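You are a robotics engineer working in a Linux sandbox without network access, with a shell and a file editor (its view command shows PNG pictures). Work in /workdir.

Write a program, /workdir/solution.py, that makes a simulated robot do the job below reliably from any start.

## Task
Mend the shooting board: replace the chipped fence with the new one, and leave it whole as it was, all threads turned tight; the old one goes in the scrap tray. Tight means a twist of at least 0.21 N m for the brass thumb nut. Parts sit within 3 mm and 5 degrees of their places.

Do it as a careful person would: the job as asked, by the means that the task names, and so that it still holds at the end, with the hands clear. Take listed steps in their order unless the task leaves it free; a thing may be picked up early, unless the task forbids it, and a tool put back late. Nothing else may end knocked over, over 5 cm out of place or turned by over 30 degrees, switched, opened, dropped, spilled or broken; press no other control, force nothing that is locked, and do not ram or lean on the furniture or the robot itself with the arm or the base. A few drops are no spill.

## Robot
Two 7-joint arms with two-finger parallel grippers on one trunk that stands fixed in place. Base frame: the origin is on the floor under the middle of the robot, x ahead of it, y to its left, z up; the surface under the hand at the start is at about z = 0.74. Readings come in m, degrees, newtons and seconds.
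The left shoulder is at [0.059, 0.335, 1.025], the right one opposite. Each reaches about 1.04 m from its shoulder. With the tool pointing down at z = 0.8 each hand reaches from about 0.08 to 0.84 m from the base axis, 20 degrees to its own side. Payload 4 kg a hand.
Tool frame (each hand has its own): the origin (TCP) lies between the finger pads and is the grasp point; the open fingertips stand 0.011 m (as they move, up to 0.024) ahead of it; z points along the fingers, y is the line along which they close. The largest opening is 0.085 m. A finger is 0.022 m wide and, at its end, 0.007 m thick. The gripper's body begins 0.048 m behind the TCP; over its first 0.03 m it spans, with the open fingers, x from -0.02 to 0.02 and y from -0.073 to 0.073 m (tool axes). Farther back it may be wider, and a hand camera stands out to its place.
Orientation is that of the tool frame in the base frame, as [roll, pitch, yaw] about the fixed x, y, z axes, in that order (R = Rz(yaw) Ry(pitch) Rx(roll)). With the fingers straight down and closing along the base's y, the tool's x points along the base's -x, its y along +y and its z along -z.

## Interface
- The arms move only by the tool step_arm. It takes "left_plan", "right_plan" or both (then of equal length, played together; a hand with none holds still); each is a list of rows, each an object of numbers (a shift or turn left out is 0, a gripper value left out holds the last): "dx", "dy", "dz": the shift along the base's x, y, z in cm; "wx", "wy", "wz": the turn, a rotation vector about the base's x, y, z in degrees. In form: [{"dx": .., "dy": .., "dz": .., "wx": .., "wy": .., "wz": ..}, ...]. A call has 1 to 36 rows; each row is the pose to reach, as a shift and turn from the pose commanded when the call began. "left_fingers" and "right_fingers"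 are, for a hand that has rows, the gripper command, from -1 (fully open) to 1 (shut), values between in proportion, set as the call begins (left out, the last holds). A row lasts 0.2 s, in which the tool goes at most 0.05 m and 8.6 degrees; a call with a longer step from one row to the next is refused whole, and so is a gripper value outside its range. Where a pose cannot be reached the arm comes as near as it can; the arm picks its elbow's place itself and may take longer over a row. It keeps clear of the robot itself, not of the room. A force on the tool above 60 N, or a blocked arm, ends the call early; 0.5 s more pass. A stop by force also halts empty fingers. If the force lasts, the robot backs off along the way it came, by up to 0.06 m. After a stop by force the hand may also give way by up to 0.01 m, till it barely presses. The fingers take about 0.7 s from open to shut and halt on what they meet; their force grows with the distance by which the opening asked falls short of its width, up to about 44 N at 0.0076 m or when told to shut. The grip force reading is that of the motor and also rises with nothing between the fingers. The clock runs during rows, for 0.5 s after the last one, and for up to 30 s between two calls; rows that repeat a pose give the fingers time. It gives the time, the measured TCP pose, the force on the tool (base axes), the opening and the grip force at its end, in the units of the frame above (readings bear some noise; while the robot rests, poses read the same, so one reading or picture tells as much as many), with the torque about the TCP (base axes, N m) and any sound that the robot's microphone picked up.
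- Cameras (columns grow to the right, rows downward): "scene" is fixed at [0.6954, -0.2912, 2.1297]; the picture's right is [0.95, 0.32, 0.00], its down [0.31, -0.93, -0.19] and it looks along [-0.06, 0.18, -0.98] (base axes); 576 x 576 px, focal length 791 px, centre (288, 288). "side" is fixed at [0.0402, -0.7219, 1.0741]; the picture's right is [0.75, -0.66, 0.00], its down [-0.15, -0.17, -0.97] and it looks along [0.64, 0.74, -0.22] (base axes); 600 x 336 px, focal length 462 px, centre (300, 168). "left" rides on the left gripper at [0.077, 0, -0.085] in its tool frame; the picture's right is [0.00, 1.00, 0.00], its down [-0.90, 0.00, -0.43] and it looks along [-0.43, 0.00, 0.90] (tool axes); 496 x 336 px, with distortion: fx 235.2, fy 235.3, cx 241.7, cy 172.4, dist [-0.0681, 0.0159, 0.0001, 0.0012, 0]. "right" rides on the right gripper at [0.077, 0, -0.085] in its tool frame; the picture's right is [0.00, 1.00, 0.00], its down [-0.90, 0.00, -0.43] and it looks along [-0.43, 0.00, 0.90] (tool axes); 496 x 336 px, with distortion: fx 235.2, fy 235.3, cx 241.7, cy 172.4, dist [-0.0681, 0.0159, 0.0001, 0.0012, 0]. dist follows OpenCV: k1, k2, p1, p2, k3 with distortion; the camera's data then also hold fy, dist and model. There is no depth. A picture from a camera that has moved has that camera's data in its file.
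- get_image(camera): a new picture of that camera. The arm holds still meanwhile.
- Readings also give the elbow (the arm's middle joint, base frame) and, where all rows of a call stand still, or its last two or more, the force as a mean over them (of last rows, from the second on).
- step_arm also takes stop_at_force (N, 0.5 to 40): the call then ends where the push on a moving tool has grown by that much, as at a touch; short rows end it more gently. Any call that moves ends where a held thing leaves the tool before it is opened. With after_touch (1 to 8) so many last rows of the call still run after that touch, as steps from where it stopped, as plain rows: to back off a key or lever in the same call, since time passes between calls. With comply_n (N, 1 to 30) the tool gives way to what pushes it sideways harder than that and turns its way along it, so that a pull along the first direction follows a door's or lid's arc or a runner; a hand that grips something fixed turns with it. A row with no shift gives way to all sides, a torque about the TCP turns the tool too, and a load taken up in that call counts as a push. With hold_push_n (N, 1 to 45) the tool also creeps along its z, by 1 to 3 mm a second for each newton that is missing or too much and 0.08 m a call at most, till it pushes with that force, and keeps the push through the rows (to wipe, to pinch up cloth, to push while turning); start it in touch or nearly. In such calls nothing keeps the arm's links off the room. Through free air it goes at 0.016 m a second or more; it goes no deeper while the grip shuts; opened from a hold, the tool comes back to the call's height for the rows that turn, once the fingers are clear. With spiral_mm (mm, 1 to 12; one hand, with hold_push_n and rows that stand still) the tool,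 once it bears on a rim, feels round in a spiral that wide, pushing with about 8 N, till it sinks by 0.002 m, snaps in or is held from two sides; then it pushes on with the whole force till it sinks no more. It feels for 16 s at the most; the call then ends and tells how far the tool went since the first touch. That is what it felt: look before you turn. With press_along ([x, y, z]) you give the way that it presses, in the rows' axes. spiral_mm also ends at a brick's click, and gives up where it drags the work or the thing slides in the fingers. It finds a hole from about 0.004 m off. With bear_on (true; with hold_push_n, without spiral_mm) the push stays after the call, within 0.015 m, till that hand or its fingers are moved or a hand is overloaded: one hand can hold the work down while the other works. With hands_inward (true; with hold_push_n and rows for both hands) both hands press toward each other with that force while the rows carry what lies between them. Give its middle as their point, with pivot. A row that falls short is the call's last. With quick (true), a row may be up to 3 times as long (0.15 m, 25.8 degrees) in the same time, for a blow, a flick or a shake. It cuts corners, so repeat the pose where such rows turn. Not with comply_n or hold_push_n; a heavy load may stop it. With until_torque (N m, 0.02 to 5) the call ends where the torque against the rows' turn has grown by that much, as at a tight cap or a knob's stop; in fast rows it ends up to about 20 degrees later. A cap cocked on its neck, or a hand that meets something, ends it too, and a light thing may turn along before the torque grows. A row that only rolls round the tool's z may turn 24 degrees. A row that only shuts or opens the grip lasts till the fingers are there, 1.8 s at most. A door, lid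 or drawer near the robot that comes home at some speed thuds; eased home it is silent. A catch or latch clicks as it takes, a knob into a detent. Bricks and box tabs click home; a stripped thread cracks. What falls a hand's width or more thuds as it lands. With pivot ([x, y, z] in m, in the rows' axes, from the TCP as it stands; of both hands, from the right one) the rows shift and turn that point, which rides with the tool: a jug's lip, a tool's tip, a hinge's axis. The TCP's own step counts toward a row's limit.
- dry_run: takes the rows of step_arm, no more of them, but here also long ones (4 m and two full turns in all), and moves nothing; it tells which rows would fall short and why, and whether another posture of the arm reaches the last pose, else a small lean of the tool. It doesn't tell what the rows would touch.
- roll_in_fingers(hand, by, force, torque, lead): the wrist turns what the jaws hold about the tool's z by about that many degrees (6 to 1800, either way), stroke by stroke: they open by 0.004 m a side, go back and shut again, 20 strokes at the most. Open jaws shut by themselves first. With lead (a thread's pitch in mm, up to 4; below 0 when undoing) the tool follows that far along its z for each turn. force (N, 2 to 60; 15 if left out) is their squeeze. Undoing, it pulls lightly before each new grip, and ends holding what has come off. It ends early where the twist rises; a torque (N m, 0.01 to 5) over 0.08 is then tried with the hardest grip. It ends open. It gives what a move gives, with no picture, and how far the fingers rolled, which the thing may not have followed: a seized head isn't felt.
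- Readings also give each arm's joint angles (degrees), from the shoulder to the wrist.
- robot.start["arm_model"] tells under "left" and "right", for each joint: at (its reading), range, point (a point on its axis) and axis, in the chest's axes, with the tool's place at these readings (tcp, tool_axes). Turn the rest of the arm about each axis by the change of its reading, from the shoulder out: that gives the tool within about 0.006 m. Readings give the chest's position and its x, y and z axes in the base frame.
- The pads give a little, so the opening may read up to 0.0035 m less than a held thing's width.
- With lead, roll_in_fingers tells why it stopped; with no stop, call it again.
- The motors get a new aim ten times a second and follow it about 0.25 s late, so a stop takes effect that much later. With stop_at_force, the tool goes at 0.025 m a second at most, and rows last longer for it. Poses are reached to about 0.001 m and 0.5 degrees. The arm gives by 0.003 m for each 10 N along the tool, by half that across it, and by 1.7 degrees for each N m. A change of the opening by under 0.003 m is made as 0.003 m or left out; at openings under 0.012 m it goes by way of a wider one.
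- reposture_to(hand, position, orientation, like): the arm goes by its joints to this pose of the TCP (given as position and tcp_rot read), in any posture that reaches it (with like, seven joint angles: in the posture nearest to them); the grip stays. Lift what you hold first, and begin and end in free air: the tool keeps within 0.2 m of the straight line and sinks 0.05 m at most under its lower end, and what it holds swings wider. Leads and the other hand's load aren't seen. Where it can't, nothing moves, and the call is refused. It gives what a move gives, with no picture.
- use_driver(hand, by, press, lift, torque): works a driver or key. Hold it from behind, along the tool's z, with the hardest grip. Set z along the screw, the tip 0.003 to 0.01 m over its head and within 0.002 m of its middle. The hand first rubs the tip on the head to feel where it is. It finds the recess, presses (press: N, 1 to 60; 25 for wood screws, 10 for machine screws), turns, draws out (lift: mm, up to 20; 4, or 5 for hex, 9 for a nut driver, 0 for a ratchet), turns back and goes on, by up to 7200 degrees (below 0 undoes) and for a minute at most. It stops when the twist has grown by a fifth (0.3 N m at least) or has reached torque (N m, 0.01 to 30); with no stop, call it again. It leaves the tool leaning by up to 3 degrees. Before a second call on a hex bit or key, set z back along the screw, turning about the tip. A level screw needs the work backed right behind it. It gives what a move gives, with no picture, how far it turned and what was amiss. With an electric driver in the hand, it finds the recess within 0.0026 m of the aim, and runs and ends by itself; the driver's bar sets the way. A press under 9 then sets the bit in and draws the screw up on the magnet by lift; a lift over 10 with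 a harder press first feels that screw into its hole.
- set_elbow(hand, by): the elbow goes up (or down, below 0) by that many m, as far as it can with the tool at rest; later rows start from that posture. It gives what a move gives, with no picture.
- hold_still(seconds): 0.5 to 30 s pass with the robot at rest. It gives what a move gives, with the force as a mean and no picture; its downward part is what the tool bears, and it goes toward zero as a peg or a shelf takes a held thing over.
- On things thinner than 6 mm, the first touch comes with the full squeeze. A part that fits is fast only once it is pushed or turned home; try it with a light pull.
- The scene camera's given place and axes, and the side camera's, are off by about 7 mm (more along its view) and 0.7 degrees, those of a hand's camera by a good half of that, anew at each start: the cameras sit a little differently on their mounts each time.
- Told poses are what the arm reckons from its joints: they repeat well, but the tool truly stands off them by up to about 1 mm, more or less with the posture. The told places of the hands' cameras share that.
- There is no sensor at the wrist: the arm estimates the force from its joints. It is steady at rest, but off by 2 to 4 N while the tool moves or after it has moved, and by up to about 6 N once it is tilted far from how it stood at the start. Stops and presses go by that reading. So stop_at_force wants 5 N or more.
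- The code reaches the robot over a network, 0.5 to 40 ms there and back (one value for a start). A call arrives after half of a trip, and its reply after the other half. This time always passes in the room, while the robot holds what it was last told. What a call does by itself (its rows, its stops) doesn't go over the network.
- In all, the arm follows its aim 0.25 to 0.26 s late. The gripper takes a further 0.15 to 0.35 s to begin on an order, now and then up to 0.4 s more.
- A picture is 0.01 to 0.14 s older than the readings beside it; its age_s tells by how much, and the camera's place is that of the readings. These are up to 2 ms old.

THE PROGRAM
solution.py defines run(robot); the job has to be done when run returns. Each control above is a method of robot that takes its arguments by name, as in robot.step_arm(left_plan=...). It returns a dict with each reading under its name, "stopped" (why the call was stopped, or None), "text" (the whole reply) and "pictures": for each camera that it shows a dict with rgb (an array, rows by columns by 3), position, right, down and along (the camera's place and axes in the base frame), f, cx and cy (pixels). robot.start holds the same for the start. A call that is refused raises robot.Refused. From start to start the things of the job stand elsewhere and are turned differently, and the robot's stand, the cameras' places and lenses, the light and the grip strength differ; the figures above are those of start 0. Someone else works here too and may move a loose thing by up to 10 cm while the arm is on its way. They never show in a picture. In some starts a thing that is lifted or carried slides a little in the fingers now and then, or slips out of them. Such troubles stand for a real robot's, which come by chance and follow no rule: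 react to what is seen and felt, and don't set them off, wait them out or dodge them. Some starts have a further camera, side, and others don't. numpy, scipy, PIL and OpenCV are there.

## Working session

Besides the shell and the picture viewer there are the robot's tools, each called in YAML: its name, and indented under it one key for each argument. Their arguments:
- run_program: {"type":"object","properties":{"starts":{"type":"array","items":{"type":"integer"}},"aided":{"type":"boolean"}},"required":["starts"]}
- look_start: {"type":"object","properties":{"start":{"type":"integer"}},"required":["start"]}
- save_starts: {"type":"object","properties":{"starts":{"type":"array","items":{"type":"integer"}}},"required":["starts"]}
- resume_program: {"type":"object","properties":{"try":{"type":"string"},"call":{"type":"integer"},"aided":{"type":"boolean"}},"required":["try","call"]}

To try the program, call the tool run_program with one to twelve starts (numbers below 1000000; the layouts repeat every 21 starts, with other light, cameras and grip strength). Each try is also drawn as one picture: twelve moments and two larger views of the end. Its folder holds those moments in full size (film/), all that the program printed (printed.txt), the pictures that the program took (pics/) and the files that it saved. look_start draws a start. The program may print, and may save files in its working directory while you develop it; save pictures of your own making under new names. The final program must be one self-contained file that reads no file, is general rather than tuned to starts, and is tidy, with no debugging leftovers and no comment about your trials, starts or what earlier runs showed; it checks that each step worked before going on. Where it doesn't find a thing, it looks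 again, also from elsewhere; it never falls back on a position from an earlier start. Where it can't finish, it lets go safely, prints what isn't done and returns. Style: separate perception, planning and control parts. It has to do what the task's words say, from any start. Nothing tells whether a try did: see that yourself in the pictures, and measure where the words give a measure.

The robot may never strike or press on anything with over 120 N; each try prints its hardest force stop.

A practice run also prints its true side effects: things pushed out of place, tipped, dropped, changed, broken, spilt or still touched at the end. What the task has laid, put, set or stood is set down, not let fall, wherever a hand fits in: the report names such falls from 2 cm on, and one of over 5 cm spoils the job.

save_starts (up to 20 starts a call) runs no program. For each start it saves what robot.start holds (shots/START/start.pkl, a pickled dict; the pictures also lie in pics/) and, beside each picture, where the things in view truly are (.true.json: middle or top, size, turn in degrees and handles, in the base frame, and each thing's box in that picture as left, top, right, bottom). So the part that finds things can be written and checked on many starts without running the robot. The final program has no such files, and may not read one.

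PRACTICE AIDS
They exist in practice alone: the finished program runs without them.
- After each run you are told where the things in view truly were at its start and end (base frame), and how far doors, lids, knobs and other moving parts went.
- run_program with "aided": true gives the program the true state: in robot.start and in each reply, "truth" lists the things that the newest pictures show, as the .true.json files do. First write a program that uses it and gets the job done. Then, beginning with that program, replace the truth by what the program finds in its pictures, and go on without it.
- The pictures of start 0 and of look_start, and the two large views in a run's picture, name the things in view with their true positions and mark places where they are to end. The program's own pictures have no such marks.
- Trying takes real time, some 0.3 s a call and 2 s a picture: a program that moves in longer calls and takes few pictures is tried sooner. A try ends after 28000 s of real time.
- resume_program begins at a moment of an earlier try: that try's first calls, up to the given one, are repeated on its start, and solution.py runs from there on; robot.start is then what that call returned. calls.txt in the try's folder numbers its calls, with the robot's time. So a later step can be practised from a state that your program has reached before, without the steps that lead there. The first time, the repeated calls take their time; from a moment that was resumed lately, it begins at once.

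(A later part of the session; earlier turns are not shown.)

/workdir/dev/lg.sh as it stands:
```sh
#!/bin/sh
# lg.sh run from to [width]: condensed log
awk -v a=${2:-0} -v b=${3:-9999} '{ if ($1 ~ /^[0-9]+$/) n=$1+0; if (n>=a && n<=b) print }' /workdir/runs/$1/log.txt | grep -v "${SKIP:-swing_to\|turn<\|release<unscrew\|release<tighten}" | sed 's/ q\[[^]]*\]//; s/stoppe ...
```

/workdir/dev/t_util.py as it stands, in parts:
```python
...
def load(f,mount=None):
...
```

```bash
cd /workdir; dev/lg.sh 028_start55 376 500 190 | grep -v "fit is_seen_at" | cut -c1-190 | head -210
```

```text
 376 PIC right new[670,-35,784]/90/0 bar[658,-64,785]/-19/90 nut[630,36,780]/39/0 nut[444,61,748]/61/0 chi[646,297,758]/-90/0 board[640,35,781]/-90/0 tray[645,297,756]/-90/0
       fit see_lying nut s0.95 c1.00/0.00 m[443.5,61.8,746.4] y75.6 t0 d[-0.4,0.8,-2.1,-0.0,0.0,0.0]
       fit settled nut s0.96 c1.00/0.00 m[443.2,60.8,747.3] y65.6 t0 d[0.3,1.0,-1.2,-0.1,0.0,-0.0]
 377 699s r travel<find<pick n25 p[656.3,-63.0,856.1] h1 e[-0.4,-0.1,-0.3,-0.1,0.1,0.3] F[-0.1,-0.2,-0.8] Tz0.11 o52.5/0  
 378 PIC right new[670,-35,784]/90/0 bar[658,-64,785]/-19/90 nut[630,36,780]/39/0 nut[444,61,748]/61/0 chi[646,297,758]/-90/0 board[640,35,781]/-90/0 tray[645,297,756]/-90/0
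       fit see_lying clamping bar s0.77 c0.93/0.04 m[657.0,-63.3,783.1] y0.8 t90 d[0.3,-0.3,-2.2,-0.0,0.9,-0.0]
       fit settled clamping bar s0.74 c0.93/0.02 m[657.8,-63.2,784.6] y0.7 t90 d[-0.3,-0.0,-0.8,0.0,0.2,-0.0]
       fit settled clamping bar s0.74 c0.93/0.02 m[657.8,-63.2,784.6] y0.8 t90 d[-0.5,0.1,-0.8,-0.0,0.2,-0.0]
       discover clamping bar s0.98 c0.95/0.05 m[656.7,-63.4,782.0] y0.8 t89 3.0s
!!!! Trouble('there is no getting at the clamping bar')
==== fit the clamping bar at call 378 t=699 real=48
 379 704s l travel<park<fit_block n2 p[384.4,335.5,1035.4] h-0 e[0.3,0.0,-0.1,0.3,0.1,-0.2] F[0.3,-0.3,1.4] Tz-0.15 o85.3/0  
 380 704s r travel<find<pick n2 p[656.1,-63.2,852.9] h1 e[-0.6,0.2,-0.1,-0.1,0.1,-0.2] F[0.3,-0.8,0.3] Tz0.13 o52.5/0  
 381 PIC right new[670,-35,784]/90/0 bar[658,-64,785]/-19/90 nut[630,36,780]/39/0 nut[444,61,748]/61/0 chi[646,297,758]/-90/0 board[640,35,781]/-90/0 tray[645,297,756]/-90/0
       fit see_lying clamping bar s0.98 c0.96/0.02 m[656.7,-63.2,783.0] y0.7 t89 d[0.0,0.3,1.0,-0.0,-0.1,-0.0]
       fit settled clamping bar s0.76 c0.96/0.01 m[657.3,-63.0,784.9] y0.7 t90 d[-0.5,0.1,-0.4,-0.0,0.2,0.0]
!!!! Trouble('there is no getting at the clamping bar')
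==== fit the clamping bar at call 381 t=704 real=52
 382 706s l travel<park<fit_block n2 p[384.3,335.5,1035.4] h-0 e[0.2,0.0,-0.1,0.3,0.1,-0.2] F[0.3,-0.3,1.4] Tz-0.16 o85.3/0  
 383 707s r travel<find<pick n2 p[656.9,-63.9,854.0] h1 e[0.2,-0.7,0.0,-0.1,0.1,-0.1] F[0.2,-0.3,-0.1] Tz0.1 o52.5/0  
 384 PIC right new[670,-35,784]/90/0 bar[658,-64,785]/-19/90 nut[630,36,780]/39/0 nut[444,61,748]/61/0 chi[646,297,758]/-90/0 board[640,35,781]/-90/0 tray[645,297,756]/-90/0
       fit see_lying clamping bar s0.90 c0.94/0.01 m[658.0,-63.1,783.0] y0.7 t89 d[1.3,0.1,0.0,-0.0,1.0,0.0]
       fit settled clamping bar s0.97 c0.94/0.01 m[657.4,-62.9,784.7] y0.8 t90 d[-1.8,0.1,-0.6,0.0,0.2,0.0]
 385 709s r set_fingers<drag<set_right n1 p[656.9,-63.9,854.0] h1 e[0.1,-0.4,0.0,-0.1,0.0,-0.1] F[0.3,-0.4,-0.1] Tz0.1 o0.0/28  
 386 710s r travel<drag<set_right n2 p[657.4,-63.4,838.2] h1 e[-0.3,-0.5,-0.4,0.2,-0.2,-0.2] F[-0.6,-0.9,-1.2] Tz0.13 o0.0/28  
 387 712s r move<touch_down<drag n12 p[657.9,-63.0,822.0] h1 e[0.3,0.0,-0.0,0.2,-0.2,-0.1] F[-0.2,0.4,0.1] Tz0.05 o0.0/28  STOP9 the force on the tool changed by as much as was asked
 388 713s r ease_down<touch_down<drag n1 p[657.8,-63.0,822.0] h1 e[0.2,0.0,1.5,0.2,-0.2,-0.1] F[-0.2,0.4,1.1] Tz0.06 o0.0/26  
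 389 714s r ease_down<touch_down<drag n1 p[657.9,-63.0,821.9] h1 e[0.3,0.0,2.9,0.2,-0.2,-0.1] F[-1.2,-0.1,4.2] Tz0.05 o0.0/26  
 390 715s r move<drag<set_right n2 p[657.9,-63.0,821.9] h1 e[0.3,0.0,2.0,0.2,-0.2,-0.1] F[-0.7,0.2,3.0] Tz0.05 o0.0/25  
 391 718s r move<drag<set_right n12 p[635.4,-94.5,821.7] h1 e[0.8,1.3,1.8,0.2,-0.1,0.4] F[1.8,1.8,2.6] Tz0.03 o0.0/26  
 392 719s r move<drag<set_right n2 p[634.4,-95.1,849.3] h1 e[-0.2,0.7,-0.6,-0.0,0.0,0.4] F[-0.2,-1.5,-0.4] Tz-0.03 o0.0/28  
 393 720s r travel<find<pick n2 p[634.8,-95.3,856.4] h1 e[0.1,0.4,0.0,0.0,-0.1,0.2] F[0.9,-0.6,-0.2] Tz0.03 o51.9/0  
 394 PIC right new[670,-35,784]/90/0 bar[637,-94,785]/-176/90 nut[630,36,780]/39/0 nut[444,61,748]/61/0 chi[646,297,758]/-90/0 board[640,35,781]/-90/0 tray[645,297,756]/-90/0
       fit see_lying clamping bar s0.97 c0.90/0.00 m[636.4,-93.0,787.2] y1.2 t90 d[1.6,2.6,1.8,-0.1,-1.5,0.4]
       fit settled clamping bar s0.97 c0.90/0.00 m[636.5,-93.0,786.0] y1.2 t90 d[0.9,0.0,0.6,-0.0,-0.3,-0.0]
 395 722s r travel<reach_down<take n2 p[635.7,-92.3,844.3] h1 e[-0.5,0.7,-0.7,-0.0,-0.0,-0.2] F[0.4,-0.6,-0.5] Tz0.06 o31.9/0  
 396 725s r move<reach_down<take n9 p[636.3,-92.9,807.0] h1 e[0.1,0.1,0.2,0.0,-0.1,-0.2] F[0.3,-0.9,-0.8] Tz0.07 o31.9/0  
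 397 726s r set_fingers<grip<take n1 p[636.3,-92.9,807.3] h2 e[0.1,0.1,0.5,0.0,-0.1,0.3] F[0.9,-1.5,-0.4] Tz0.0 o13.9/36  
 398 727s r lift<take<set_right n1 p[636.3,-92.9,807.3] h2 e[0.0,0.0,0.0,0.0,-0.1,0.3] F[0.8,-1.5,-0.4] Tz0.0 o13.9/36  
 399 729s r move<lift<take n8 p[636.6,-92.5,838.1] h2 e[0.3,0.4,0.3,0.0,-0.1,0.3] F[-0.5,-1.2,-2.0] Tz0.03 o13.9/36  
 400 PIC right new[670,-35,784]/90/0 bar[638,-93,816]/90/90 nut[630,36,780]/39/0 nut[444,61,748]/61/0 chi[646,297,758]/-90/0 board[640,35,781]/-90/0 tray[645,297,756]/-90/0
       fit see_load clamping bar s0.94 c0.63/0.00 m[636.8,-91.8,816.6] y1.7 t90 d[0.2,0.7,0.5,-0.0,-0.6,0.5]
 401 733s r travel<carry_over<put n18 p[399.3,-51.0,801.5] h-0 e[0.1,0.2,-0.3,-0.1,-0.1,0.1] F[1.7,-0.9,-1.7] Tz-0.04 o13.9/36  
 402 PIC right new[670,-35,784]/90/0 bar[400,-65,785]/90/130 nut[630,36,780]/39/0 nut[444,61,748]/61/0 chi[646,297,758]/-90/0 board[640,35,781]/-90/0 tray[645,297,756]/-90/0
       fit see_load clamping bar s0.69 c0.99/0.00 m[399.1,-63.8,785.1] y0.3 t50 d[-0.3,0.5,0.5,-0.0,0.0,0.1]
 403 737s r move<touch_down<set_down n14 p[399.7,-51.6,771.2] h-0 e[0.2,0.0,-0.0,-0.0,-0.3,0.2] F[-0.9,-0.6,-0.1] Tz0.01 o13.9/35  STOP13 the force on the tool changed by as much as was aske
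 404 738s r ease_down<touch_down<set_down n1 p[399.8,-51.5,771.1] h-0 e[0.3,0.1,1.4,-0.1,-0.3,0.2] F[-0.7,-0.8,1.6] Tz0.0 o13.9/36  
 405 739s r ease_down<touch_down<set_down n1 p[399.8,-51.5,771.1] h-0 e[0.3,0.1,2.9,-0.2,-0.3,0.2] F[0.0,-0.2,5.5] Tz0.02 o13.9/36  
 406 740s r move<set_down<put n2 p[399.6,-51.7,771.2] h-0 e[0.1,-0.1,0.6,-0.0,-0.3,0.2] F[0.5,-0.1,2.0] Tz0.02 o13.9/36  
 407 741s r set_fingers<release<set_down n1 p[399.7,-51.9,770.4] h0 e[0.2,-0.3,-0.2,-0.0,0.4,0.2] F[0.4,-0.5,-1.2] Tz-0.07 o24.9/0  
 408 742s r move<back_off<set_down n5 p[399.7,-16.4,812.9] h0 e[-0.1,-0.1,0.2,-0.0,0.4,0.3] F[0.1,0.1,-2.1] Tz-0.12 o24.9/0  
 409 PIC right new[670,-35,784]/90/0 bar[401,-57,747]/90/180 nut[630,36,780]/39/0 nut[444,61,748]/61/0 chi[646,297,758]/-90/0 board[640,35,781]/-90/0 tray[645,297,756]/-90/0
       fit see_lying clamping bar s0.17 c0.46/0.46 m[400.3,-65.6,754.4] y0.3 t50 d[1.1,-1.1,-0.1,-0.0,-0.0,0.1]
       fit settled clamping bar s0.24 c0.00/0.00 m[399.5,-66.6,752.0] y0.2 t90 d[0.1,0.2,-1.0,0.0,-0.1,-0.1]
       fit settled clamping bar s0.99 c0.98/0.00 m[400.0,-55.0,746.4] y-0.4 t0 d[-0.3,-0.5,-0.6,0.4,0.0,-0.2]
       discover clamping bar s0.99 c0.98/0.00 m[400.3,-54.6,747.0] y-0.4 t0 0.7s
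 410 745s r travel<find<pick n7 p[400.3,-54.6,818.5] h-0 e[-0.0,-0.0,0.5,0.2,0.1,-0.0] F[0.2,-0.9,-1.4] Tz-0.1 o51.9/0  
 411 PIC right new[670,-35,784]/90/0 bar[401,-57,747]/90/180 nut[630,36,780]/39/0 nut[444,61,748]/61/0 chi[646,297,758]/-90/0 board[640,35,781]/-90/0 tray[645,297,756]/-90/0
       fit see_lying clamping bar s0.89 c0.98/0.00 m[399.7,-55.5,746.2] y-0.3 t0 d[-0.7,-1.0,-0.8,0.0,0.4,0.1]
       fit settled clamping bar s0.89 c0.98/0.00 m[399.7,-55.6,746.2] y-0.3 t0 d[-0.4,-0.0,-0.8,0.0,0.4,-0.0]
 412 747s r travel<reach_down<take n2 p[399.8,-56.2,791.8] h-0 e[-0.3,-0.7,-0.2,0.1,0.1,-0.1] F[0.2,-0.5,-1.7] Tz0.04 o44.1/0  
 413 749s r move<reach_down<take n7 p[400.2,-56.1,766.6] h-0 e[0.1,-0.6,0.1,0.1,0.2,-0.1] F[-0.1,0.3,-1.2] Tz-0.03 o44.1/0  
 414 751s r set_fingers<grip<take n1 p[399.9,-55.8,766.9] h-0 e[-0.2,-0.3,0.4,-0.2,-0.1,0.3] F[-0.7,-0.1,-0.7] Tz0.05 o26.1/36  
 415 752s r lift<take<pick n1 p[399.9,-55.9,766.9] h-0 e[0.0,-0.1,0.0,-0.2,-0.1,0.3] F[-0.5,-0.1,-0.2] Tz0.03 o26.1/36  
 416 754s r move<lift<take n8 p[399.9,-55.7,797.4] h-0 e[0.0,0.1,-0.1,-0.2,-0.1,0.3] F[0.5,-1.0,-3.1] Tz0.0 o26.1/35  
 417 PIC right new[670,-35,784]/90/0 bar[401,-56,777]/90/180 nut[630,36,780]/39/0 nut[444,61,748]/61/0 chi[646,297,758]/-90/0 board[640,35,781]/-90/0 tray[645,297,756]/-90/0
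       fit see_load clamping bar s0.85 c0.59/0.00 m[400.1,-55.1,777.4] y0.2 t0 d[0.0,0.7,-0.1,0.0,0.1,0.5]
 418 759s r travel<slide_on<fit_block n22 p[669.1,-34.5,879.1] h-0 e[0.2,0.0,-0.7,-0.3,-0.1,0.1] F[0.8,-0.6,-1.3] Tz0.04 o26.1/36  
 419 PIC right new[670,-35,784]/90/0 bar[670,-35,859]/90/180 nut[630,36,780]/39/0 nut[444,61,748]/61/0 chi[646,297,758]/-90/0 board[640,35,781]/-90/0 tray[645,297,756]/-90/0
       fit see_load clamping bar s0.96 c0.73/0.00 m[669.4,-33.9,859.8] y0.2 t0 d[0.0,0.1,0.7,0.0,-0.2,0.0]
       fit see_board board s0.98 c0.99/0.00 m[639.6,36.0,756.2] y0.1 t0 d[0.6,0.1,0.2,0.1,0.0,-0.1]
 420 761s r move<line_up<slide_on n7 p[669.2,-34.7,852.3] h0 e[-0.2,-0.0,0.6,-0.1,-0.1,0.2] F[-0.4,-0.7,-1.0] Tz0.08 o26.1/36  
 421 PIC right new[670,-35,784]/90/0 bar[670,-35,832]/90/180 nut[630,36,780]/39/0 nut[444,61,748]/61/0 chi[646,297,758]/-90/0 board[640,35,781]/-90/0 tray[645,297,756]/-90/0
       fit see_load clamping bar s0.90 c0.70/0.00 m[669.6,-34.0,832.8] y0.2 t0 d[0.2,0.0,-0.2,-0.0,-0.0,0.0]
       fit see_board board s0.96 c1.00/0.00 m[639.6,36.4,756.4] y0.1 t0 d[-0.1,0.3,0.4,-0.0,-0.0,0.1]
 422 762s r move<line_up<slide_on n2 p[669.8,-34.3,851.7] h0 e[0.3,-0.1,0.4,0.0,-0.1,0.4] F[-0.6,-0.6,-1.1] Tz0.07 o26.1/35  
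 423 PIC right new[670,-35,784]/90/0 bar[671,-34,832]/90/180 nut[630,36,780]/39/0 nut[444,61,748]/61/0 chi[646,297,758]/-90/0 board[640,35,781]/-90/0 tray[645,297,756]/-90/0
       fit see_load clamping bar s0.90 c0.68/0.00 m[670.1,-33.3,832.2] y0.2 t0 d[-0.0,0.3,0.1,-0.0,-0.1,-0.1]
       fit see_board board s0.96 c1.00/0.00 m[639.5,36.4,756.2] y0.1 t0 d[-0.1,0.0,0.2,-0.0,0.0,-0.0]
 424 763s r move<line_up<slide_on n2 p[669.2,-35.1,851.7] h-0 e[0.2,-0.7,0.3,0.1,-0.2,0.0] F[0.4,-0.6,-1.8] Tz0.03 o26.1/36  
 425 PIC right new[670,-35,784]/90/0 bar[670,-35,832]/90/180 nut[630,36,780]/39/0 nut[444,61,748]/61/0 chi[646,297,758]/-90/0 board[640,35,781]/-90/0 tray[645,297,756]/-90/0
       fit see_load clamping bar s0.90 c0.67/0.00 m[669.5,-34.0,832.2] y-0.3 t0 d[-0.1,0.1,-0.1,-0.0,-0.1,0.1]
       fit see_board board s0.97 c1.00/0.00 m[639.4,36.5,756.3] y0.1 t0 d[-0.1,0.1,0.3,0.0,0.0,0.0]
 426 764s r move<line_up<slide_on n2 p[669.0,-33.6,851.5] h0 e[-0.1,0.3,0.0,-0.2,0.0,0.1] F[0.5,-1.0,-2.1] Tz0.03 o26.1/36  
 427 PIC right new[670,-35,784]/90/0 bar[670,-34,831]/90/179 nut[630,36,780]/39/0 nut[444,61,748]/61/0 chi[646,297,758]/-90/0 board[640,35,781]/-90/0 tray[645,297,756]/-90/0
       fit see_load clamping bar s0.96 c0.74/0.00 m[669.1,-33.0,831.9] y0.2 t0 d[0.0,-0.4,-0.1,0.0,0.0,-0.0]
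       fit see_board board s0.98 c1.00/0.00 m[639.3,36.5,756.5] y0.1 t0 d[-0.1,-0.1,0.5,-0.0,-0.0,0.0]
 428 766s r move<line_up<slide_on n2 p[669.6,-34.8,852.8] h0 e[0.3,-0.4,0.6,-0.1,-0.1,0.3] F[-0.2,-0.9,-1.4] Tz-0.06 o26.1/36  
 429 PIC right new[670,-35,784]/90/0 bar[671,-35,833]/90/180 nut[630,36,780]/39/0 nut[444,61,748]/61/0 chi[646,297,758]/-90/0 board[640,35,781]/-90/0 tray[645,297,756]/-90/0
       fit see_load clamping bar s0.91 c0.69/0.00 m[669.8,-33.6,833.4] y0.2 t0 d[-0.1,0.5,0.2,-0.0,0.1,-0.0]
       fit see_board board s0.96 c1.00/0.00 m[639.4,36.5,756.5] y0.1 t0 d[0.1,0.1,0.5,-0.0,0.0,-0.0]
 430 766s r ease_down<slide_on<fit_block n1 p[669.5,-34.5,851.2] h0 e[0.2,-0.1,0.5,-0.1,-0.1,0.3] F[-0.6,-1.1,-0.7] Tz0.01 o26.1/36  
 431 767s r ease_down<slide_on<fit_block n1 p[669.5,-34.5,849.9] h0 e[0.2,-0.1,0.7,-0.1,-0.1,0.3] F[-0.5,-1.2,-0.8] Tz0.02 o26.1/36  
 432 768s r ease_down<slide_on<fit_block n1 p[669.8,-34.3,848.2] h0 e[0.5,0.1,0.5,-0.1,-0.1,0.3] F[-0.6,-0.6,-0.8] Tz0.06 o26.1/36  
 433 769s r ease_down<slide_on<fit_block n1 p[670.0,-34.6,847.0] h0 e[0.7,-0.2,0.8,-0.1,-0.1,0.3] F[-0.2,-0.5,-0.5] Tz0.1 o26.1/36  
 434 770s r ease_down<slide_on<fit_block n1 p[669.1,-34.9,844.9] h0 e[-0.2,-0.5,0.2,-0.1,-0.1,0.3] F[0.1,-0.5,-0.7] Tz0.15 o26.1/36  
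 435 770s r ease_down<slide_on<fit_block n1 p[669.2,-34.7,843.6] h0 e[-0.1,-0.3,0.4,-0.1,-0.1,0.3] F[0.3,-0.2,-1.3] Tz0.16 o26.1/36  
 436 771s r ease_down<slide_on<fit_block n1 p[669.3,-34.5,841.8] h0 e[0.0,-0.1,0.1,-0.1,-0.1,0.3] F[0.8,-0.3,-1.0] Tz0.17 o26.1/36  
 437 772s r ease_down<slide_on<fit_block n1 p[669.3,-34.4,840.2] h0 e[0.0,0.0,0.0,-0.1,-0.1,0.3] F[0.8,-0.5,-0.8] Tz0.15 o26.1/36  
 438 772s r ease_down<slide_on<fit_block n1 p[669.1,-34.4,838.9] h0 e[-0.2,0.0,0.2,-0.1,-0.1,0.3] F[0.7,-0.3,-0.7] Tz0.14 o26.1/36  
 439 773s r ease_down<slide_on<fit_block n1 p[669.2,-34.2,837.4] h0 e[-0.1,0.2,0.2,-0.1,-0.1,0.4] F[0.7,-0.3,-0.4] Tz0.15 o26.1/36  
 440 774s r ease_down<slide_on<fit_block n1 p[669.3,-34.2,835.8] h0 e[0.0,0.2,0.1,-0.1,-0.1,0.3] F[0.3,0.0,-0.2] Tz0.13 o26.1/36  
 441 775s r ease_down<slide_on<fit_block n1 p[669.1,-34.4,834.7] h0 e[-0.2,0.0,0.5,-0.1,-0.1,0.4] F[0.1,-0.3,-0.4] Tz0.05 o26.1/36  
 442 775s r ease_down<slide_on<fit_block n1 p[669.2,-34.1,832.9] h-0 e[-0.1,0.3,0.2,-0.1,-0.2,0.3] F[-0.1,-0.1,0.9] Tz0.0 o26.1/36  
 443 776s r ease_down<slide_on<fit_block n1 p[669.1,-34.1,832.9] h-0 e[-0.2,0.3,1.7,-0.1,-0.3,0.3] F[-1.0,-0.6,2.1] Tz0.0 o26.1/36  
 444 778s r feel_round<slide_on<fit_block n5 p[668.8,-34.5,829.9] h-0 e[0.3,-0.1,-0.3,-0.1,0.3,0.3] F[-0.3,-0.3,-0.8] Tz0.0 o26.1/36  
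 445 778s r feel_round<slide_on<fit_block n1 p[668.8,-34.6,830.2] h-0 e[0.0,-0.1,0.0,0.0,0.3,0.3] F[-0.7,-0.5,-0.7] Tz0.0 o26.1/36  
 446 779s r ease_down<slide_on<fit_block n1 p[668.5,-34.1,829.1] h-0 e[-0.3,0.4,0.4,0.0,0.3,0.3] F[-0.6,-0.2,-0.6] Tz0.01 o26.1/36  
 447 780s r ease_down<slide_on<fit_block n1 p[668.9,-34.4,827.8] h-0 e[0.1,0.1,0.6,0.0,0.3,0.3] F[-1.1,-0.3,-0.4] Tz0.04 o26.1/36  
 448 781s r ease_down<slide_on<fit_block n1 p[668.8,-34.4,825.3] h-0 e[0.0,0.1,-0.4,0.0,0.3,0.3] F[-0.4,-1.2,-0.6] Tz0.11 o26.1/36  
 449 781s r ease_down<slide_on<fit_block n1 p[668.7,-34.4,824.2] h-0 e[-0.1,0.1,-0.0,0.0,0.3,0.3] F[-0.4,-1.1,-0.6] Tz0.13 o26.1/36  
 450 783s r ease_down<slide_on<fit_block n1 p[668.9,-34.2,823.1] h-0 e[0.1,0.3,0.4,-0.1,0.0,0.3] F[-0.9,-1.5,1.3] Tz0.14 o26.1/36  
 451 784s r ease_down<slide_on<fit_block n1 p[669.1,-34.2,823.0] h-0 e[0.3,0.3,1.8,-0.1,-0.2,0.3] F[-1.5,-1.1,2.2] Tz0.18 o26.1/36  
 452 785s r set_fingers<release<fit_block n1 p[668.9,-34.2,822.8] h-0 e[0.1,0.3,1.6,-0.1,-0.2,0.3] F[-0.6,-0.6,-0.6] Tz0.11 o36.8/0  
 453 787s r move<back_off<fit_block n5 p[668.2,-34.1,880.8] h-0 e[-0.7,0.4,-0.4,-0.1,-0.2,0.3] F[0.1,0.6,-0.4] Tz0.04 o36.8/0  
 454 PIC right new[670,-35,784]/90/0 bar[670,-35,803]/90/180 nut[630,36,780]/39/0 nut[444,61,748]/61/0 chi[646,297,758]/-90/0 board[640,35,781]/-90/0 tray[645,297,756]/-90/0
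       fit see_board board s0.98 c0.99/0.00 m[639.5,36.3,756.1] y0.1 t0 d[0.1,-0.2,0.1,0.1,0.0,0.0]
==== screw on and tighten the far nut at call 454 t=787 real=117
 455 790s r travel<find<pick n10 p[442.9,59.9,822.7] h46 e[0.0,0.1,0.2,-0.0,0.1,0.1] F[0.4,-0.9,-1.1] Tz0.08 o56.0/0  
 456 PIC right new[670,-35,784]/90/0 bar[670,-35,803]/90/180 nut[630,36,780]/39/0 nut[444,61,748]/61/0 chi[646,297,758]/-90/0 board[640,35,781]/-90/0 tray[645,297,756]/-90/0
       fit see_lying nut s0.95 c1.00/0.00 m[443.2,61.2,747.9] y71.3 t0 d[0.3,1.4,-0.6,-0.0,-0.0,0.0]
       fit settled nut s0.95 c1.00/0.00 m[443.3,61.3,748.2] y116.3 t0 d[-0.1,-0.1,-0.3,0.0,-0.0,0.0]
 457 793s r travel<reach_down<take n3 p[440.3,58.5,797.5] h46 e[-0.2,0.1,1.0,-0.3,-0.1,-0.1] F[-0.1,-0.6,-0.6] Tz0.03 o48.1/0  
 458 795s r move<reach_down<take n7 p[440.5,58.7,768.1] h46 e[-0.0,0.3,-0.2,-0.3,-0.1,-0.1] F[-1.3,-1.5,-0.8] Tz0.06 o48.1/0  
 459 797s r set_fingers<grip<take n1 p[440.5,59.1,767.7] h46 e[-0.0,0.7,-0.6,-0.0,0.1,-0.1] F[-1.1,-0.9,-0.6] Tz-0.04 o28.7/36  
 460 798s r lift<take<pick n1 p[440.5,59.1,767.7] h46 e[0.0,0.0,-0.6,-0.0,0.1,-0.1] F[-1.1,-0.7,-0.6] Tz-0.04 o28.7/36  
 461 799s r move<lift<take n5 p[441.2,59.6,786.6] h46 e[0.7,0.5,-0.0,-0.0,0.1,-0.1] F[-0.2,-0.1,-1.7] Tz-0.01 o28.7/36  
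 462 PIC right new[670,-35,784]/90/0 bar[670,-35,803]/90/180 nut[630,36,780]/39/0 nut[444,62,767]/61/1 chi[646,297,758]/-90/0 board[640,35,781]/-90/0 tray[645,297,756]/-90/0
       fit see_load nut s1.00 c1.00/0.00 m[442.9,62.6,767.2] y45.7 t0 d[-0.8,0.4,-0.2,0.0,-0.1,-0.0]
 463 805s r travel<slide_on<start_thread n23 p[716.8,-35.5,868.4] h24 e[-0.1,0.3,-0.4,0.2,-0.1,-0.1] F[-1.2,-0.4,-1.0] Tz-0.05 o28.7/36  
 464 PIC right new[670,-35,784]/90/0 bar[670,-35,803]/90/180 nut[630,36,780]/39/0 nut[720,-34,849]/40/1 chi[646,297,758]/-90/0 board[640,35,781]/-90/0 tray[645,297,756]/-90/0
       fit see_load nut s0.84 c1.00/0.00 m[719.1,-33.2,848.7] y24.4 t0 d[-0.4,0.0,-0.3,0.0,-0.0,-0.0]
       fit see_board board s0.89 c1.00/0.00 m[639.4,35.8,756.3] y0.2 t0 d[-0.1,-0.6,0.3,-0.0,-0.1,0.1]
 465 806s r move<line_up<slide_on n4 p[717.7,-36.1,854.0] h24 e[0.5,0.2,0.1,0.0,0.3,-0.0] F[-0.2,-0.6,-0.8] Tz0.09 o28.7/36  
 466 PIC right new[670,-35,784]/90/0 bar[670,-35,803]/90/180 nut[630,36,780]/39/0 nut[721,-35,835]/40/1 chi[646,297,758]/-90/0 board[640,35,781]/-90/0 tray[645,297,756]/-90/0
       fit see_load nut s0.87 c1.00/0.00 m[720.3,-33.8,834.4] y24.5 t0 d[0.4,0.1,0.2,-0.0,0.0,0.0]
       fit see_board board s0.83 c1.00/0.00 m[639.3,36.4,756.4] y0.1 t0 d[-0.0,0.6,0.4,-0.0,-0.0,-0.1]
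 467 807s r move<line_up<slide_on n2 p[716.4,-36.3,853.6] h24 e[0.1,-0.3,0.3,-0.1,-0.2,-0.0] F[-0.3,-0.7,-1.2] Tz0.09 o28.7/36  
 468 PIC right new[670,-35,784]/90/0 bar[670,-35,803]/90/180 nut[630,36,780]/39/0 nut[720,-35,834]/40/1 chi[646,297,758]/-90/0 board[640,35,781]/-90/0 tray[645,297,756]/-90/0
       fit see_load nut s0.87 c1.00/0.00 m[719.0,-34.0,834.2] y24.5 t1 d[-0.3,-0.0,0.1,0.0,-0.0,0.0]
       fit see_board board s0.82 c1.00/0.00 m[639.0,36.4,756.2] y0.1 t0 d[-0.3,-0.0,0.2,-0.0,-0.0,0.0]
 469 808s r move<line_up<slide_on n2 p[716.7,-34.9,852.3] h24 e[0.1,0.5,-0.7,-0.2,0.2,-0.1] F[0.5,-0.3,-0.7] Tz-0.04 o28.7/36  
 470 PIC right new[670,-35,784]/90/0 bar[670,-35,803]/90/180 nut[630,36,780]/39/0 nut[720,-34,833]/40/1 chi[646,297,758]/-90/0 board[640,35,781]/-90/0 tray[645,297,756]/-90/0
       fit see_load nut s1.00 c1.00/0.00 m[719.2,-32.7,833.2] y24.5 t0 d[0.2,-0.1,0.3,0.0,-0.0,-0.0]
       fit see_board board s0.82 c1.00/0.00 m[639.4,36.1,756.5] y0.1 t0 d[0.4,-0.2,0.5,-0.0,-0.0,0.0]
 471 810s r move<line_up<slide_on n2 p[717.6,-36.2,853.4] h24 e[0.8,0.2,-0.4,0.1,0.0,-0.1] F[0.2,-0.2,-0.5] Tz-0.07 o28.7/35  
 472 PIC right new[670,-35,784]/90/0 bar[670,-35,803]/90/180 nut[630,36,780]/39/0 nut[721,-34,834]/40/1 chi[646,297,758]/-90/0 board[640,35,781]/-90/0 tray[645,297,756]/-90/0
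       fit see_load nut s0.88 c1.00/0.00 m[720.1,-33.8,834.2] y24.4 t0 d[-0.2,0.1,-0.1,0.0,-0.0,0.0]
       fit see_board board s0.84 c1.00/0.00 m[639.3,36.2,756.2] y0.1 t0 d[-0.1,0.0,0.2,-0.0,-0.1,0.0]
 473 811s r move<line_up<slide_on n2 p[716.3,-35.9,853.2] h25 e[0.0,0.2,-0.3,0.1,0.2,0.2] F[-0.1,0.0,-0.8] Tz0.03 o28.7/36  
 474 PIC right new[670,-35,784]/90/0 bar[670,-35,803]/90/180 nut[630,36,780]/39/0 nut[720,-34,834]/40/1 chi[646,297,758]/-90/0 board[640,35,781]/-90/0 tray[645,297,756]/-90/0
       fit see_load nut s0.87 c1.00/0.00 m[719.0,-33.8,834.0] y24.8 t0 d[0.3,-0.2,0.1,-0.0,-0.0,0.0]
       fit see_board board s0.83 c1.00/0.00 m[640.0,35.4,756.9] y0.1 t0 d[0.6,-0.7,0.9,-0.0,-0.1,-0.0]
 475 812s r move<line_up<slide_on n2 p[717.6,-36.1,854.0] h24 e[0.4,0.6,0.0,0.0,0.1,0.1] F[0.0,-0.7,-0.9] Tz0.04 o28.7/36  
 476 PIC right new[670,-35,784]/90/0 bar[670,-35,803]/90/180 nut[630,36,780]/39/0 nut[721,-34,835]/40/1 chi[646,297,758]/-90/0 board[640,35,781]/-90/0 tray[645,297,756]/-90/0
       fit see_load nut s0.87 c1.00/0.00 m[720.2,-33.7,834.7] y24.4 t0 d[-0.2,0.3,-0.1,0.0,-0.0,0.0]
       fit see_board board s0.88 c1.00/0.00 m[638.8,36.5,755.6] y0.2 t0 d[-1.2,1.1,-0.4,-0.0,-0.0,0.0]
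 477 813s r move<line_up<slide_on n2 p[716.3,-36.7,852.7] h24 e[0.2,-0.6,0.2,-0.1,-0.1,-0.2] F[-0.3,-1.0,-1.2] Tz0.17 o28.7/36  
 478 PIC right new[670,-35,784]/90/0 bar[670,-35,803]/90/180 nut[630,36,780]/39/0 nut[720,-35,833]/40/1 chi[646,297,758]/-90/0 board[640,35,781]/-90/0 tray[645,297,756]/-90/0
       fit see_load nut s0.96 c1.00/0.00 m[718.9,-34.4,833.2] y24.3 t0 d[0.0,-0.1,-0.3,0.0,-0.0,0.0]
       fit see_board board s0.85 c1.00/0.00 m[639.3,36.3,756.4] y0.1 t0 d[0.5,-0.2,0.4,-0.0,-0.1,-0.1]
 479 814s r move<line_up<slide_on n2 p[716.5,-35.1,853.2] h25 e[-0.1,0.2,-0.1,0.1,0.2,0.2] F[0.3,-0.9,-1.7] Tz0.06 o28.7/36  
 480 815s r ease_down<slide_on<start_thread n1 p[716.8,-35.4,851.9] h25 e[0.2,-0.1,0.1,0.1,0.2,0.2] F[0.2,-0.9,-1.4] Tz0.07 o28.7/36  
 481 815s r ease_down<slide_on<start_thread n1 p[716.8,-35.2,850.2] h25 e[0.2,0.1,-0.1,0.1,0.2,0.2] F[0.1,-1.0,-1.5] Tz0.05 o28.7/36  
 482 816s r ease_down<slide_on<start_thread n1 p[716.9,-35.4,849.4] h25 e[0.3,-0.1,0.6,0.1,0.2,0.2] F[-0.2,-1.0,-0.4] Tz0.03 o28.7/36  
 483 817s r ease_down<slide_on<start_thread n1 p[716.7,-36.1,847.0] h25 e[0.1,-0.8,-0.3,0.1,0.2,0.2] F[-0.1,-3.3,-1.2] Tz0.11 o28.7/36  
 484 818s r ease_down<slide_on<start_thread n1 p[716.9,-36.4,845.3] h25 e[0.3,-1.1,-0.5,0.1,0.3,0.1] F[-1.4,-3.2,-2.2] Tz0.08 o28.7/36  
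 485 818s r ease_down<slide_on<start_thread n1 p[716.9,-36.4,845.3] h25 e[0.3,-1.1,1.0,0.1,0.3,0.1] F[-2.8,-4.1,0.3] Tz0.09 o28.7/36  
 486 819s r ease_down<slide_on<start_thread n1 p[716.8,-36.4,845.3] h25 e[0.2,-1.1,2.5,0.1,0.3,0.1] F[-3.1,-4.7,1.1] Tz0.07 o28.7/36  
 487 820s r move<start_thread<fit_nut n2 p[716.8,-36.4,845.3] h25 e[0.2,-1.1,1.0,0.1,0.2,0.1] F[-2.6,-4.4,0.1] Tz0.09 o28.7/36  
 488 822s r start_thread<fit_nut<<lambda> n9 p[717.5,-31.8,845.0] h-45 e[0.4,0.1,0.9,0.2,0.0,0.1] F[-0.2,-2.7,0.8] Tz0.14 o28.7/35  
 489 824s r move<comes_up<start_thread n4 p[717.6,-31.8,845.0] h-45 e[0.5,0.1,-4.0,0.3,0.1,0.2] F[0.4,-1.6,-9.2] Tz0.13 o28.7/36  
 490 825s r move<comes_up<start_thread n2 p[717.6,-31.8,845.0] h-45 e[0.5,0.1,0.9,0.3,0.1,0.2] F[-2.2,-2.3,-1.9] Tz0.15 o28.7/36  
 491 826s r set_fingers<release<start_thread n1 p[717.9,-31.9,844.1] h-45 e[0.8,0.0,0.0,0.3,-0.0,0.2] F[-0.1,-1.2,-1.0] Tz0.15 o40.3/0  
!!!! Trouble('the fingers did not close on the nut')
==== screw on and tighten the far nut at call 494 t=830 real=160
 495 832s r travel<find<reach_round n5 p[710.5,-37.2,899.8] h24 e[0.1,0.4,0.3,-0.2,0.1,-0.5] F[0.2,-0.8,-1.3] Tz-0.08 o55.1/0  
 496 PIC right new[670,-34,784]/90/0 bar[670,-35,803]/90/180 nut[630,36,780]/39/0 nut[720,-35,826]/-30/0 chi[646,297,758]/-90/0 board[640,35,781]/-90/0 tray[645,297,756]/-90/0
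       fit see_board board s0.95 c0.99/0.00 m[639.3,36.0,756.0] y0.2 t0 d[0.0,-0.3,-0.0,0.0,0.0,0.1]
 497 833s r travel<reach_down<reach_round n2 p[716.1,-36.0,874.7] h24 e[0.3,-0.5,0.2,-0.1,-0.3,-0.2] F[-0.3,-0.3,-0.5] Tz0.02 o43.2/0  
 498 835s r move<reach_down<reach_round n7 p[716.0,-35.5,845.5] h24 e[0.2,-0.0,-0.0,-0.0,-0.1,-0.1] F[1.8,-0.7,0.0] Tz0.19 o43.2/0  
```

```bash
cd /workdir; SKIP=zzzz dev/lg.sh 028_start55 491 512 190 | cut -c1-190; sed -n 485,500p runs/028_start55/calls.txt | cut -c1-600; cat dev/lg.sh
```

```text
 491 826s r set_fingers<release<start_thread n1 p[717.9,-31.9,844.1] h-45 e[0.8,0.0,0.0,0.3,-0.0,0.2] F[-0.1,-1.2,-1.0] Tz0.15 o40.3/0  
 492 828s r swing_to<tighten<fit_nut n7 p[716.8,-36.8,846.0] h48 e[0.1,-0.2,-0.0,-0.1,-0.1,-0.3] F[0.4,0.9,-0.3] Tz-0.02 o40.3/0  
 493 829s r set_fingers<release<swing_to n1 p[716.8,-37.0,845.9] h48 e[0.1,-0.4,-0.1,0.0,0.0,-0.4] F[0.4,0.8,-0.3] Tz-0.02 o51.3/0  
 494 830s r move<back_off<swing_to n3 p[711.6,-42.0,875.0] h48 e[0.1,0.4,0.0,0.0,0.0,-0.4] F[1.0,-0.4,-1.4] Tz0.03 o51.3/0  
!!!! Trouble('the fingers did not close on the nut')
==== screw on and tighten the far nut at call 494 t=830 real=160
 495 832s r travel<find<reach_round n5 p[710.5,-37.2,899.8] h24 e[0.1,0.4,0.3,-0.2,0.1,-0.5] F[0.2,-0.8,-1.3] Tz-0.08 o55.1/0  
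 496 PIC right new[670,-34,784]/90/0 bar[670,-35,803]/90/180 nut[630,36,780]/39/0 nut[720,-35,826]/-30/0 chi[646,297,758]/-90/0 board[640,35,781]/-90/0 tray[645,297,756]/-90/0
       fit see_board board s0.95 c0.99/0.00 m[639.3,36.0,756.0] y0.2 t0 d[0.0,-0.3,-0.0,0.0,0.0,0.1]
 497 833s r travel<reach_down<reach_round n2 p[716.1,-36.0,874.7] h24 e[0.3,-0.5,0.2,-0.1,-0.3,-0.2] F[-0.3,-0.3,-0.5] Tz0.02 o43.2/0  
 498 835s r move<reach_down<reach_round n7 p[716.0,-35.5,845.5] h24 e[0.2,-0.0,-0.0,-0.0,-0.1,-0.1] F[1.8,-0.7,0.0] Tz0.19 o43.2/0  
 499 836s r swing_to<tighten<fit_nut n4 p[716.7,-36.7,845.1] h48 e[-0.1,0.1,-0.4,-0.1,0.1,-0.2] F[0.3,-0.8,-1.2] Tz0.09 o43.2/0  
 500 838s r set_fingers<release<swing_to n1 p[716.6,-36.7,845.1] h48 e[-0.2,0.1,-0.4,-0.1,0.1,-0.2] F[0.3,-1.0,-1.3] Tz0.1 o54.5/0  
 501 839s r move<back_off<swing_to n3 p[711.3,-43.0,874.3] h48 e[-0.3,-0.4,-0.2,-0.1,0.1,-0.2] F[0.2,-0.1,-0.9] Tz-0.09 o54.5/0  
!!!! Trouble('the fingers did not close on the nut')
==== screw on and tighten the far nut at call 501 t=839 real=164
 502 840s r travel<find<reach_round n5 p[710.4,-37.9,899.1] h24 e[-0.1,-0.0,0.1,0.0,0.1,-0.2] F[0.3,-0.7,-1.7] Tz0.06 o54.5/0  
 503 PIC right new[670,-34,784]/90/0 bar[670,-35,803]/90/180 nut[630,36,780]/39/0 nut[720,-35,826]/-30/0 chi[646,297,758]/-90/0 board[640,35,781]/-90/0 tray[645,297,756]/-90/0
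       fit see_board board s0.95 c0.99/0.00 m[639.0,36.3,756.1] y0.1 t0 d[-0.3,0.3,0.1,0.0,0.0,-0.0]
 504 842s r travel<reach_down<reach_round n2 p[714.8,-35.6,874.3] h24 e[-0.6,-0.3,-0.3,-0.2,0.1,-0.2] F[0.5,-1.3,-0.9] Tz0.12 o43.2/0  
 505 843s r move<reach_down<reach_round n7 p[715.7,-35.2,845.3] h24 e[0.3,0.1,-0.3,0.2,-0.1,-0.1] F[0.5,0.6,0.1] Tz0.03 o43.2/0  
 506 845s r swing_to<tighten<fit_nut n4 p[716.5,-36.5,845.6] h48 e[0.1,0.1,0.0,0.1,0.0,0.2] F[0.0,-1.3,-0.9] Tz0.04 o43.2/0  
 507 846s r set_fingers<release<swing_to n1 p[716.5,-36.7,845.5] h48 e[0.1,-0.1,-0.1,0.1,0.0,0.1] F[0.1,-1.3,-1.0] Tz0.04 o54.5/0  
 508 847s r move<back_off<swing_to n3 p[711.5,-42.0,874.3] h48 e[0.3,0.4,-0.3,0.1,0.0,0.1] F[0.8,-0.5,-1.3] Tz0.0 o54.5/0  
!!!! Trouble('the fingers did not close on the nut')
==== screw on and tighten the far nut at call 508 t=847 real=169
 509 848s r travel<find<reach_round n5 p[710.2,-37.6,899.2] h25 e[0.0,0.1,0.1,0.3,-0.1,0.1] F[1.3,-1.3,-1.5] Tz0.1 o54.5/0  
 510 PIC right new[670,-34,784]/90/0 bar[670,-35,803]/90/180 nut[630,36,780]/39/0 nut[720,-35,826]/-30/0 chi[646,297,758]/-90/0 board[640,35,781]/-90/0 tray[645,297,756]/-90/0
       fit see_board board s0.95 c0.99/0.00 m[639.2,36.2,756.0] y0.2 t0 d[0.2,-0.1,0.0,0.0,0.0,0.0]
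 511 850s r travel<reach_down<reach_round n2 p[715.8,-34.8,874.4] h25 e[0.2,0.5,-0.1,0.1,-0.1,0.1] F[-0.1,-0.7,-0.6] Tz0.17 o43.2/0  
 512 852s r move<reach_down<reach_round n7 p[715.7,-35.4,845.4] h25 e[0.1,-0.1,-0.1,0.2,0.1,0.1] F[0.8,-0.3,0.0] Tz0.09 o43.2/0  
485 818.4 s step_arm
486 819.1 s step_arm
487 820.0 s step_arm
488 822.4 s step_arm
489 823.7 s step_arm
490 824.7 s step_arm
491 825.8 s step_arm
492 828.1 s step_arm
493 829.3 s step_arm
494 830.4 s step_arm
495 832.0 s step_arm
496 832.0 s get_image
497 833.2 s step_arm
498 835.1 s step_arm
499 836.4 s step_arm
500 837.6 s step_arm
#!/bin/sh
# lg.sh run from to [width]: condensed log
awk -v a=${2:-0} -v b=${3:-9999} '{ if ($1 ~ /^[0-9]+$/) n=$1+0; if (n>=a && n<=b) print }' /workdir/runs/$1/log.txt | grep -v "${SKIP:-swing_to\|turn<\|release<unscrew\|release<tighten}" | sed 's/ q\[[^]]*\]//; s/stopped in row \([0-9]*\) ([a-z]* hand): /STOP\1 /; s/; the commanded.*//; s/shooting //; s/thumb //' | cut -c1-${4:-200}
```

```bash
cd /workdir; grep -E "^ *(351|360|368|377|395|401|408|410|412|418|453|455|463|479|488|492|499) " runs/028_start55/log.txt | sed 's/ e\[.*q\[/ q[/' | cut -c1-260; python3 - <<'EOF'
import pickle
s=pickle.load(open('/workdir/shots/0/start.pkl','rb'))
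print(s['arm_model']['right']['range'])
EOF
grep -h "swing_to<tighten" runs/022_start1[0-9]/log.txt runs/022_start2[0-9]/log.txt| grep -v set_fingers | sed 's/.*q\[/q[/' | cut -c1-50 | awk 'NR%18==0'
```

```text
 351 649s l travel<park<fit_block n2 p[384.3,335.6,1035.4] h-0 q[-1,14,-1,93,0,87,0]  
 360 668s r travel<find<set_right n2 p[652.1,-94.9,857.9] h21 q[23,54,4,55,-3,70,1]  
 368 685s r travel<carry_over<put n25 p[439.6,44.0,776.0] h75 q[-28,100,-64,124,8,-25,97]  
 377 699s r travel<find<pick n25 p[656.3,-63.0,856.1] h1 q[9,63,-46,48,-138,-80,138]  
 395 722s r travel<reach_down<take n2 p[635.7,-92.3,844.3] h1 q[3,61,-48,59,-137,-74,135]  
 401 733s r travel<carry_over<put n18 p[399.3,-51.0,801.5] h-0 q[37,63,-34,74,-135,-94,98]  
 408 742s r move<back_off<set_down n5 p[399.7,-16.4,812.9] h0 q[40,65,-35,65,-135,-99,100]  
 410 745s r travel<find<pick n7 p[400.3,-54.6,818.5] h-0 q[7,45,-49,105,-135,-51,101]  
 412 747s r travel<reach_down<take n2 p[399.8,-56.2,791.8] h-0 q[8,48,-47,106,-132,-47,98]  
 418 759s r travel<slide_on<fit_block n22 p[669.1,-34.5,879.1] h-0 q[14,66,-49,36,-134,-87,138]  
 453 787s r move<back_off<fit_block n5 p[668.2,-34.1,880.8] h-0 q[14,66,-49,36,-135,-87,138]  
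 455 790s r travel<find<pick n10 p[442.9,59.9,822.7] h46 q[17,59,-57,81,-128,-68,144]  
 463 805s r travel<slide_on<start_thread n23 p[716.8,-35.5,868.4] h24 q[4,65,-58,53,-122,-68,154]  
 479 814s r move<line_up<slide_on n2 p[716.5,-35.1,853.2] h25 q[4,66,-58,53,-122,-67,154]  
 488 822s r start_thread<fit_nut<<lambda> n9 p[717.5,-31.8,845.0] h-45 q[21,71,-42,31,-125,-84,91]  
 492 828s r swing_to<tighten<fit_nut n7 p[716.8,-36.8,846.0] h48 q[0,83,-99,52,-88,-86,175]  
 499 836s r swing_to<tighten<fit_nut n4 p[716.7,-36.7,845.1] h48 q[0,83,-98,52,-88,-86,175]  
[[-175.0, 175.0], [-126.0, 126.0], [-175.0, 175.0], [2.0, 145.0], [-175.0, 175.0], [-117.0, 117.0], [-175.0, 175.0]]
q[-1,71,-76,62,67,86,85]  
q[-8,70,-77,68,67,85,82]  
q[-4,74,-76,54,69,88,90]  
q[2,74,-60,32,48,76,35]  
q[2,77,-85,47,77,94,92]  
q[1,72,-80,69,70,87,81]  
q[2,68,-73,69,64,83,83]  
q[-2,75,-65,30,49,80,51]  
q[11,70,-57,40,53,85,101]  
q[5,70,-49,35,45,85,105]  grep: runs/022_start1[0-9]/log.txt: No such file or directory
```

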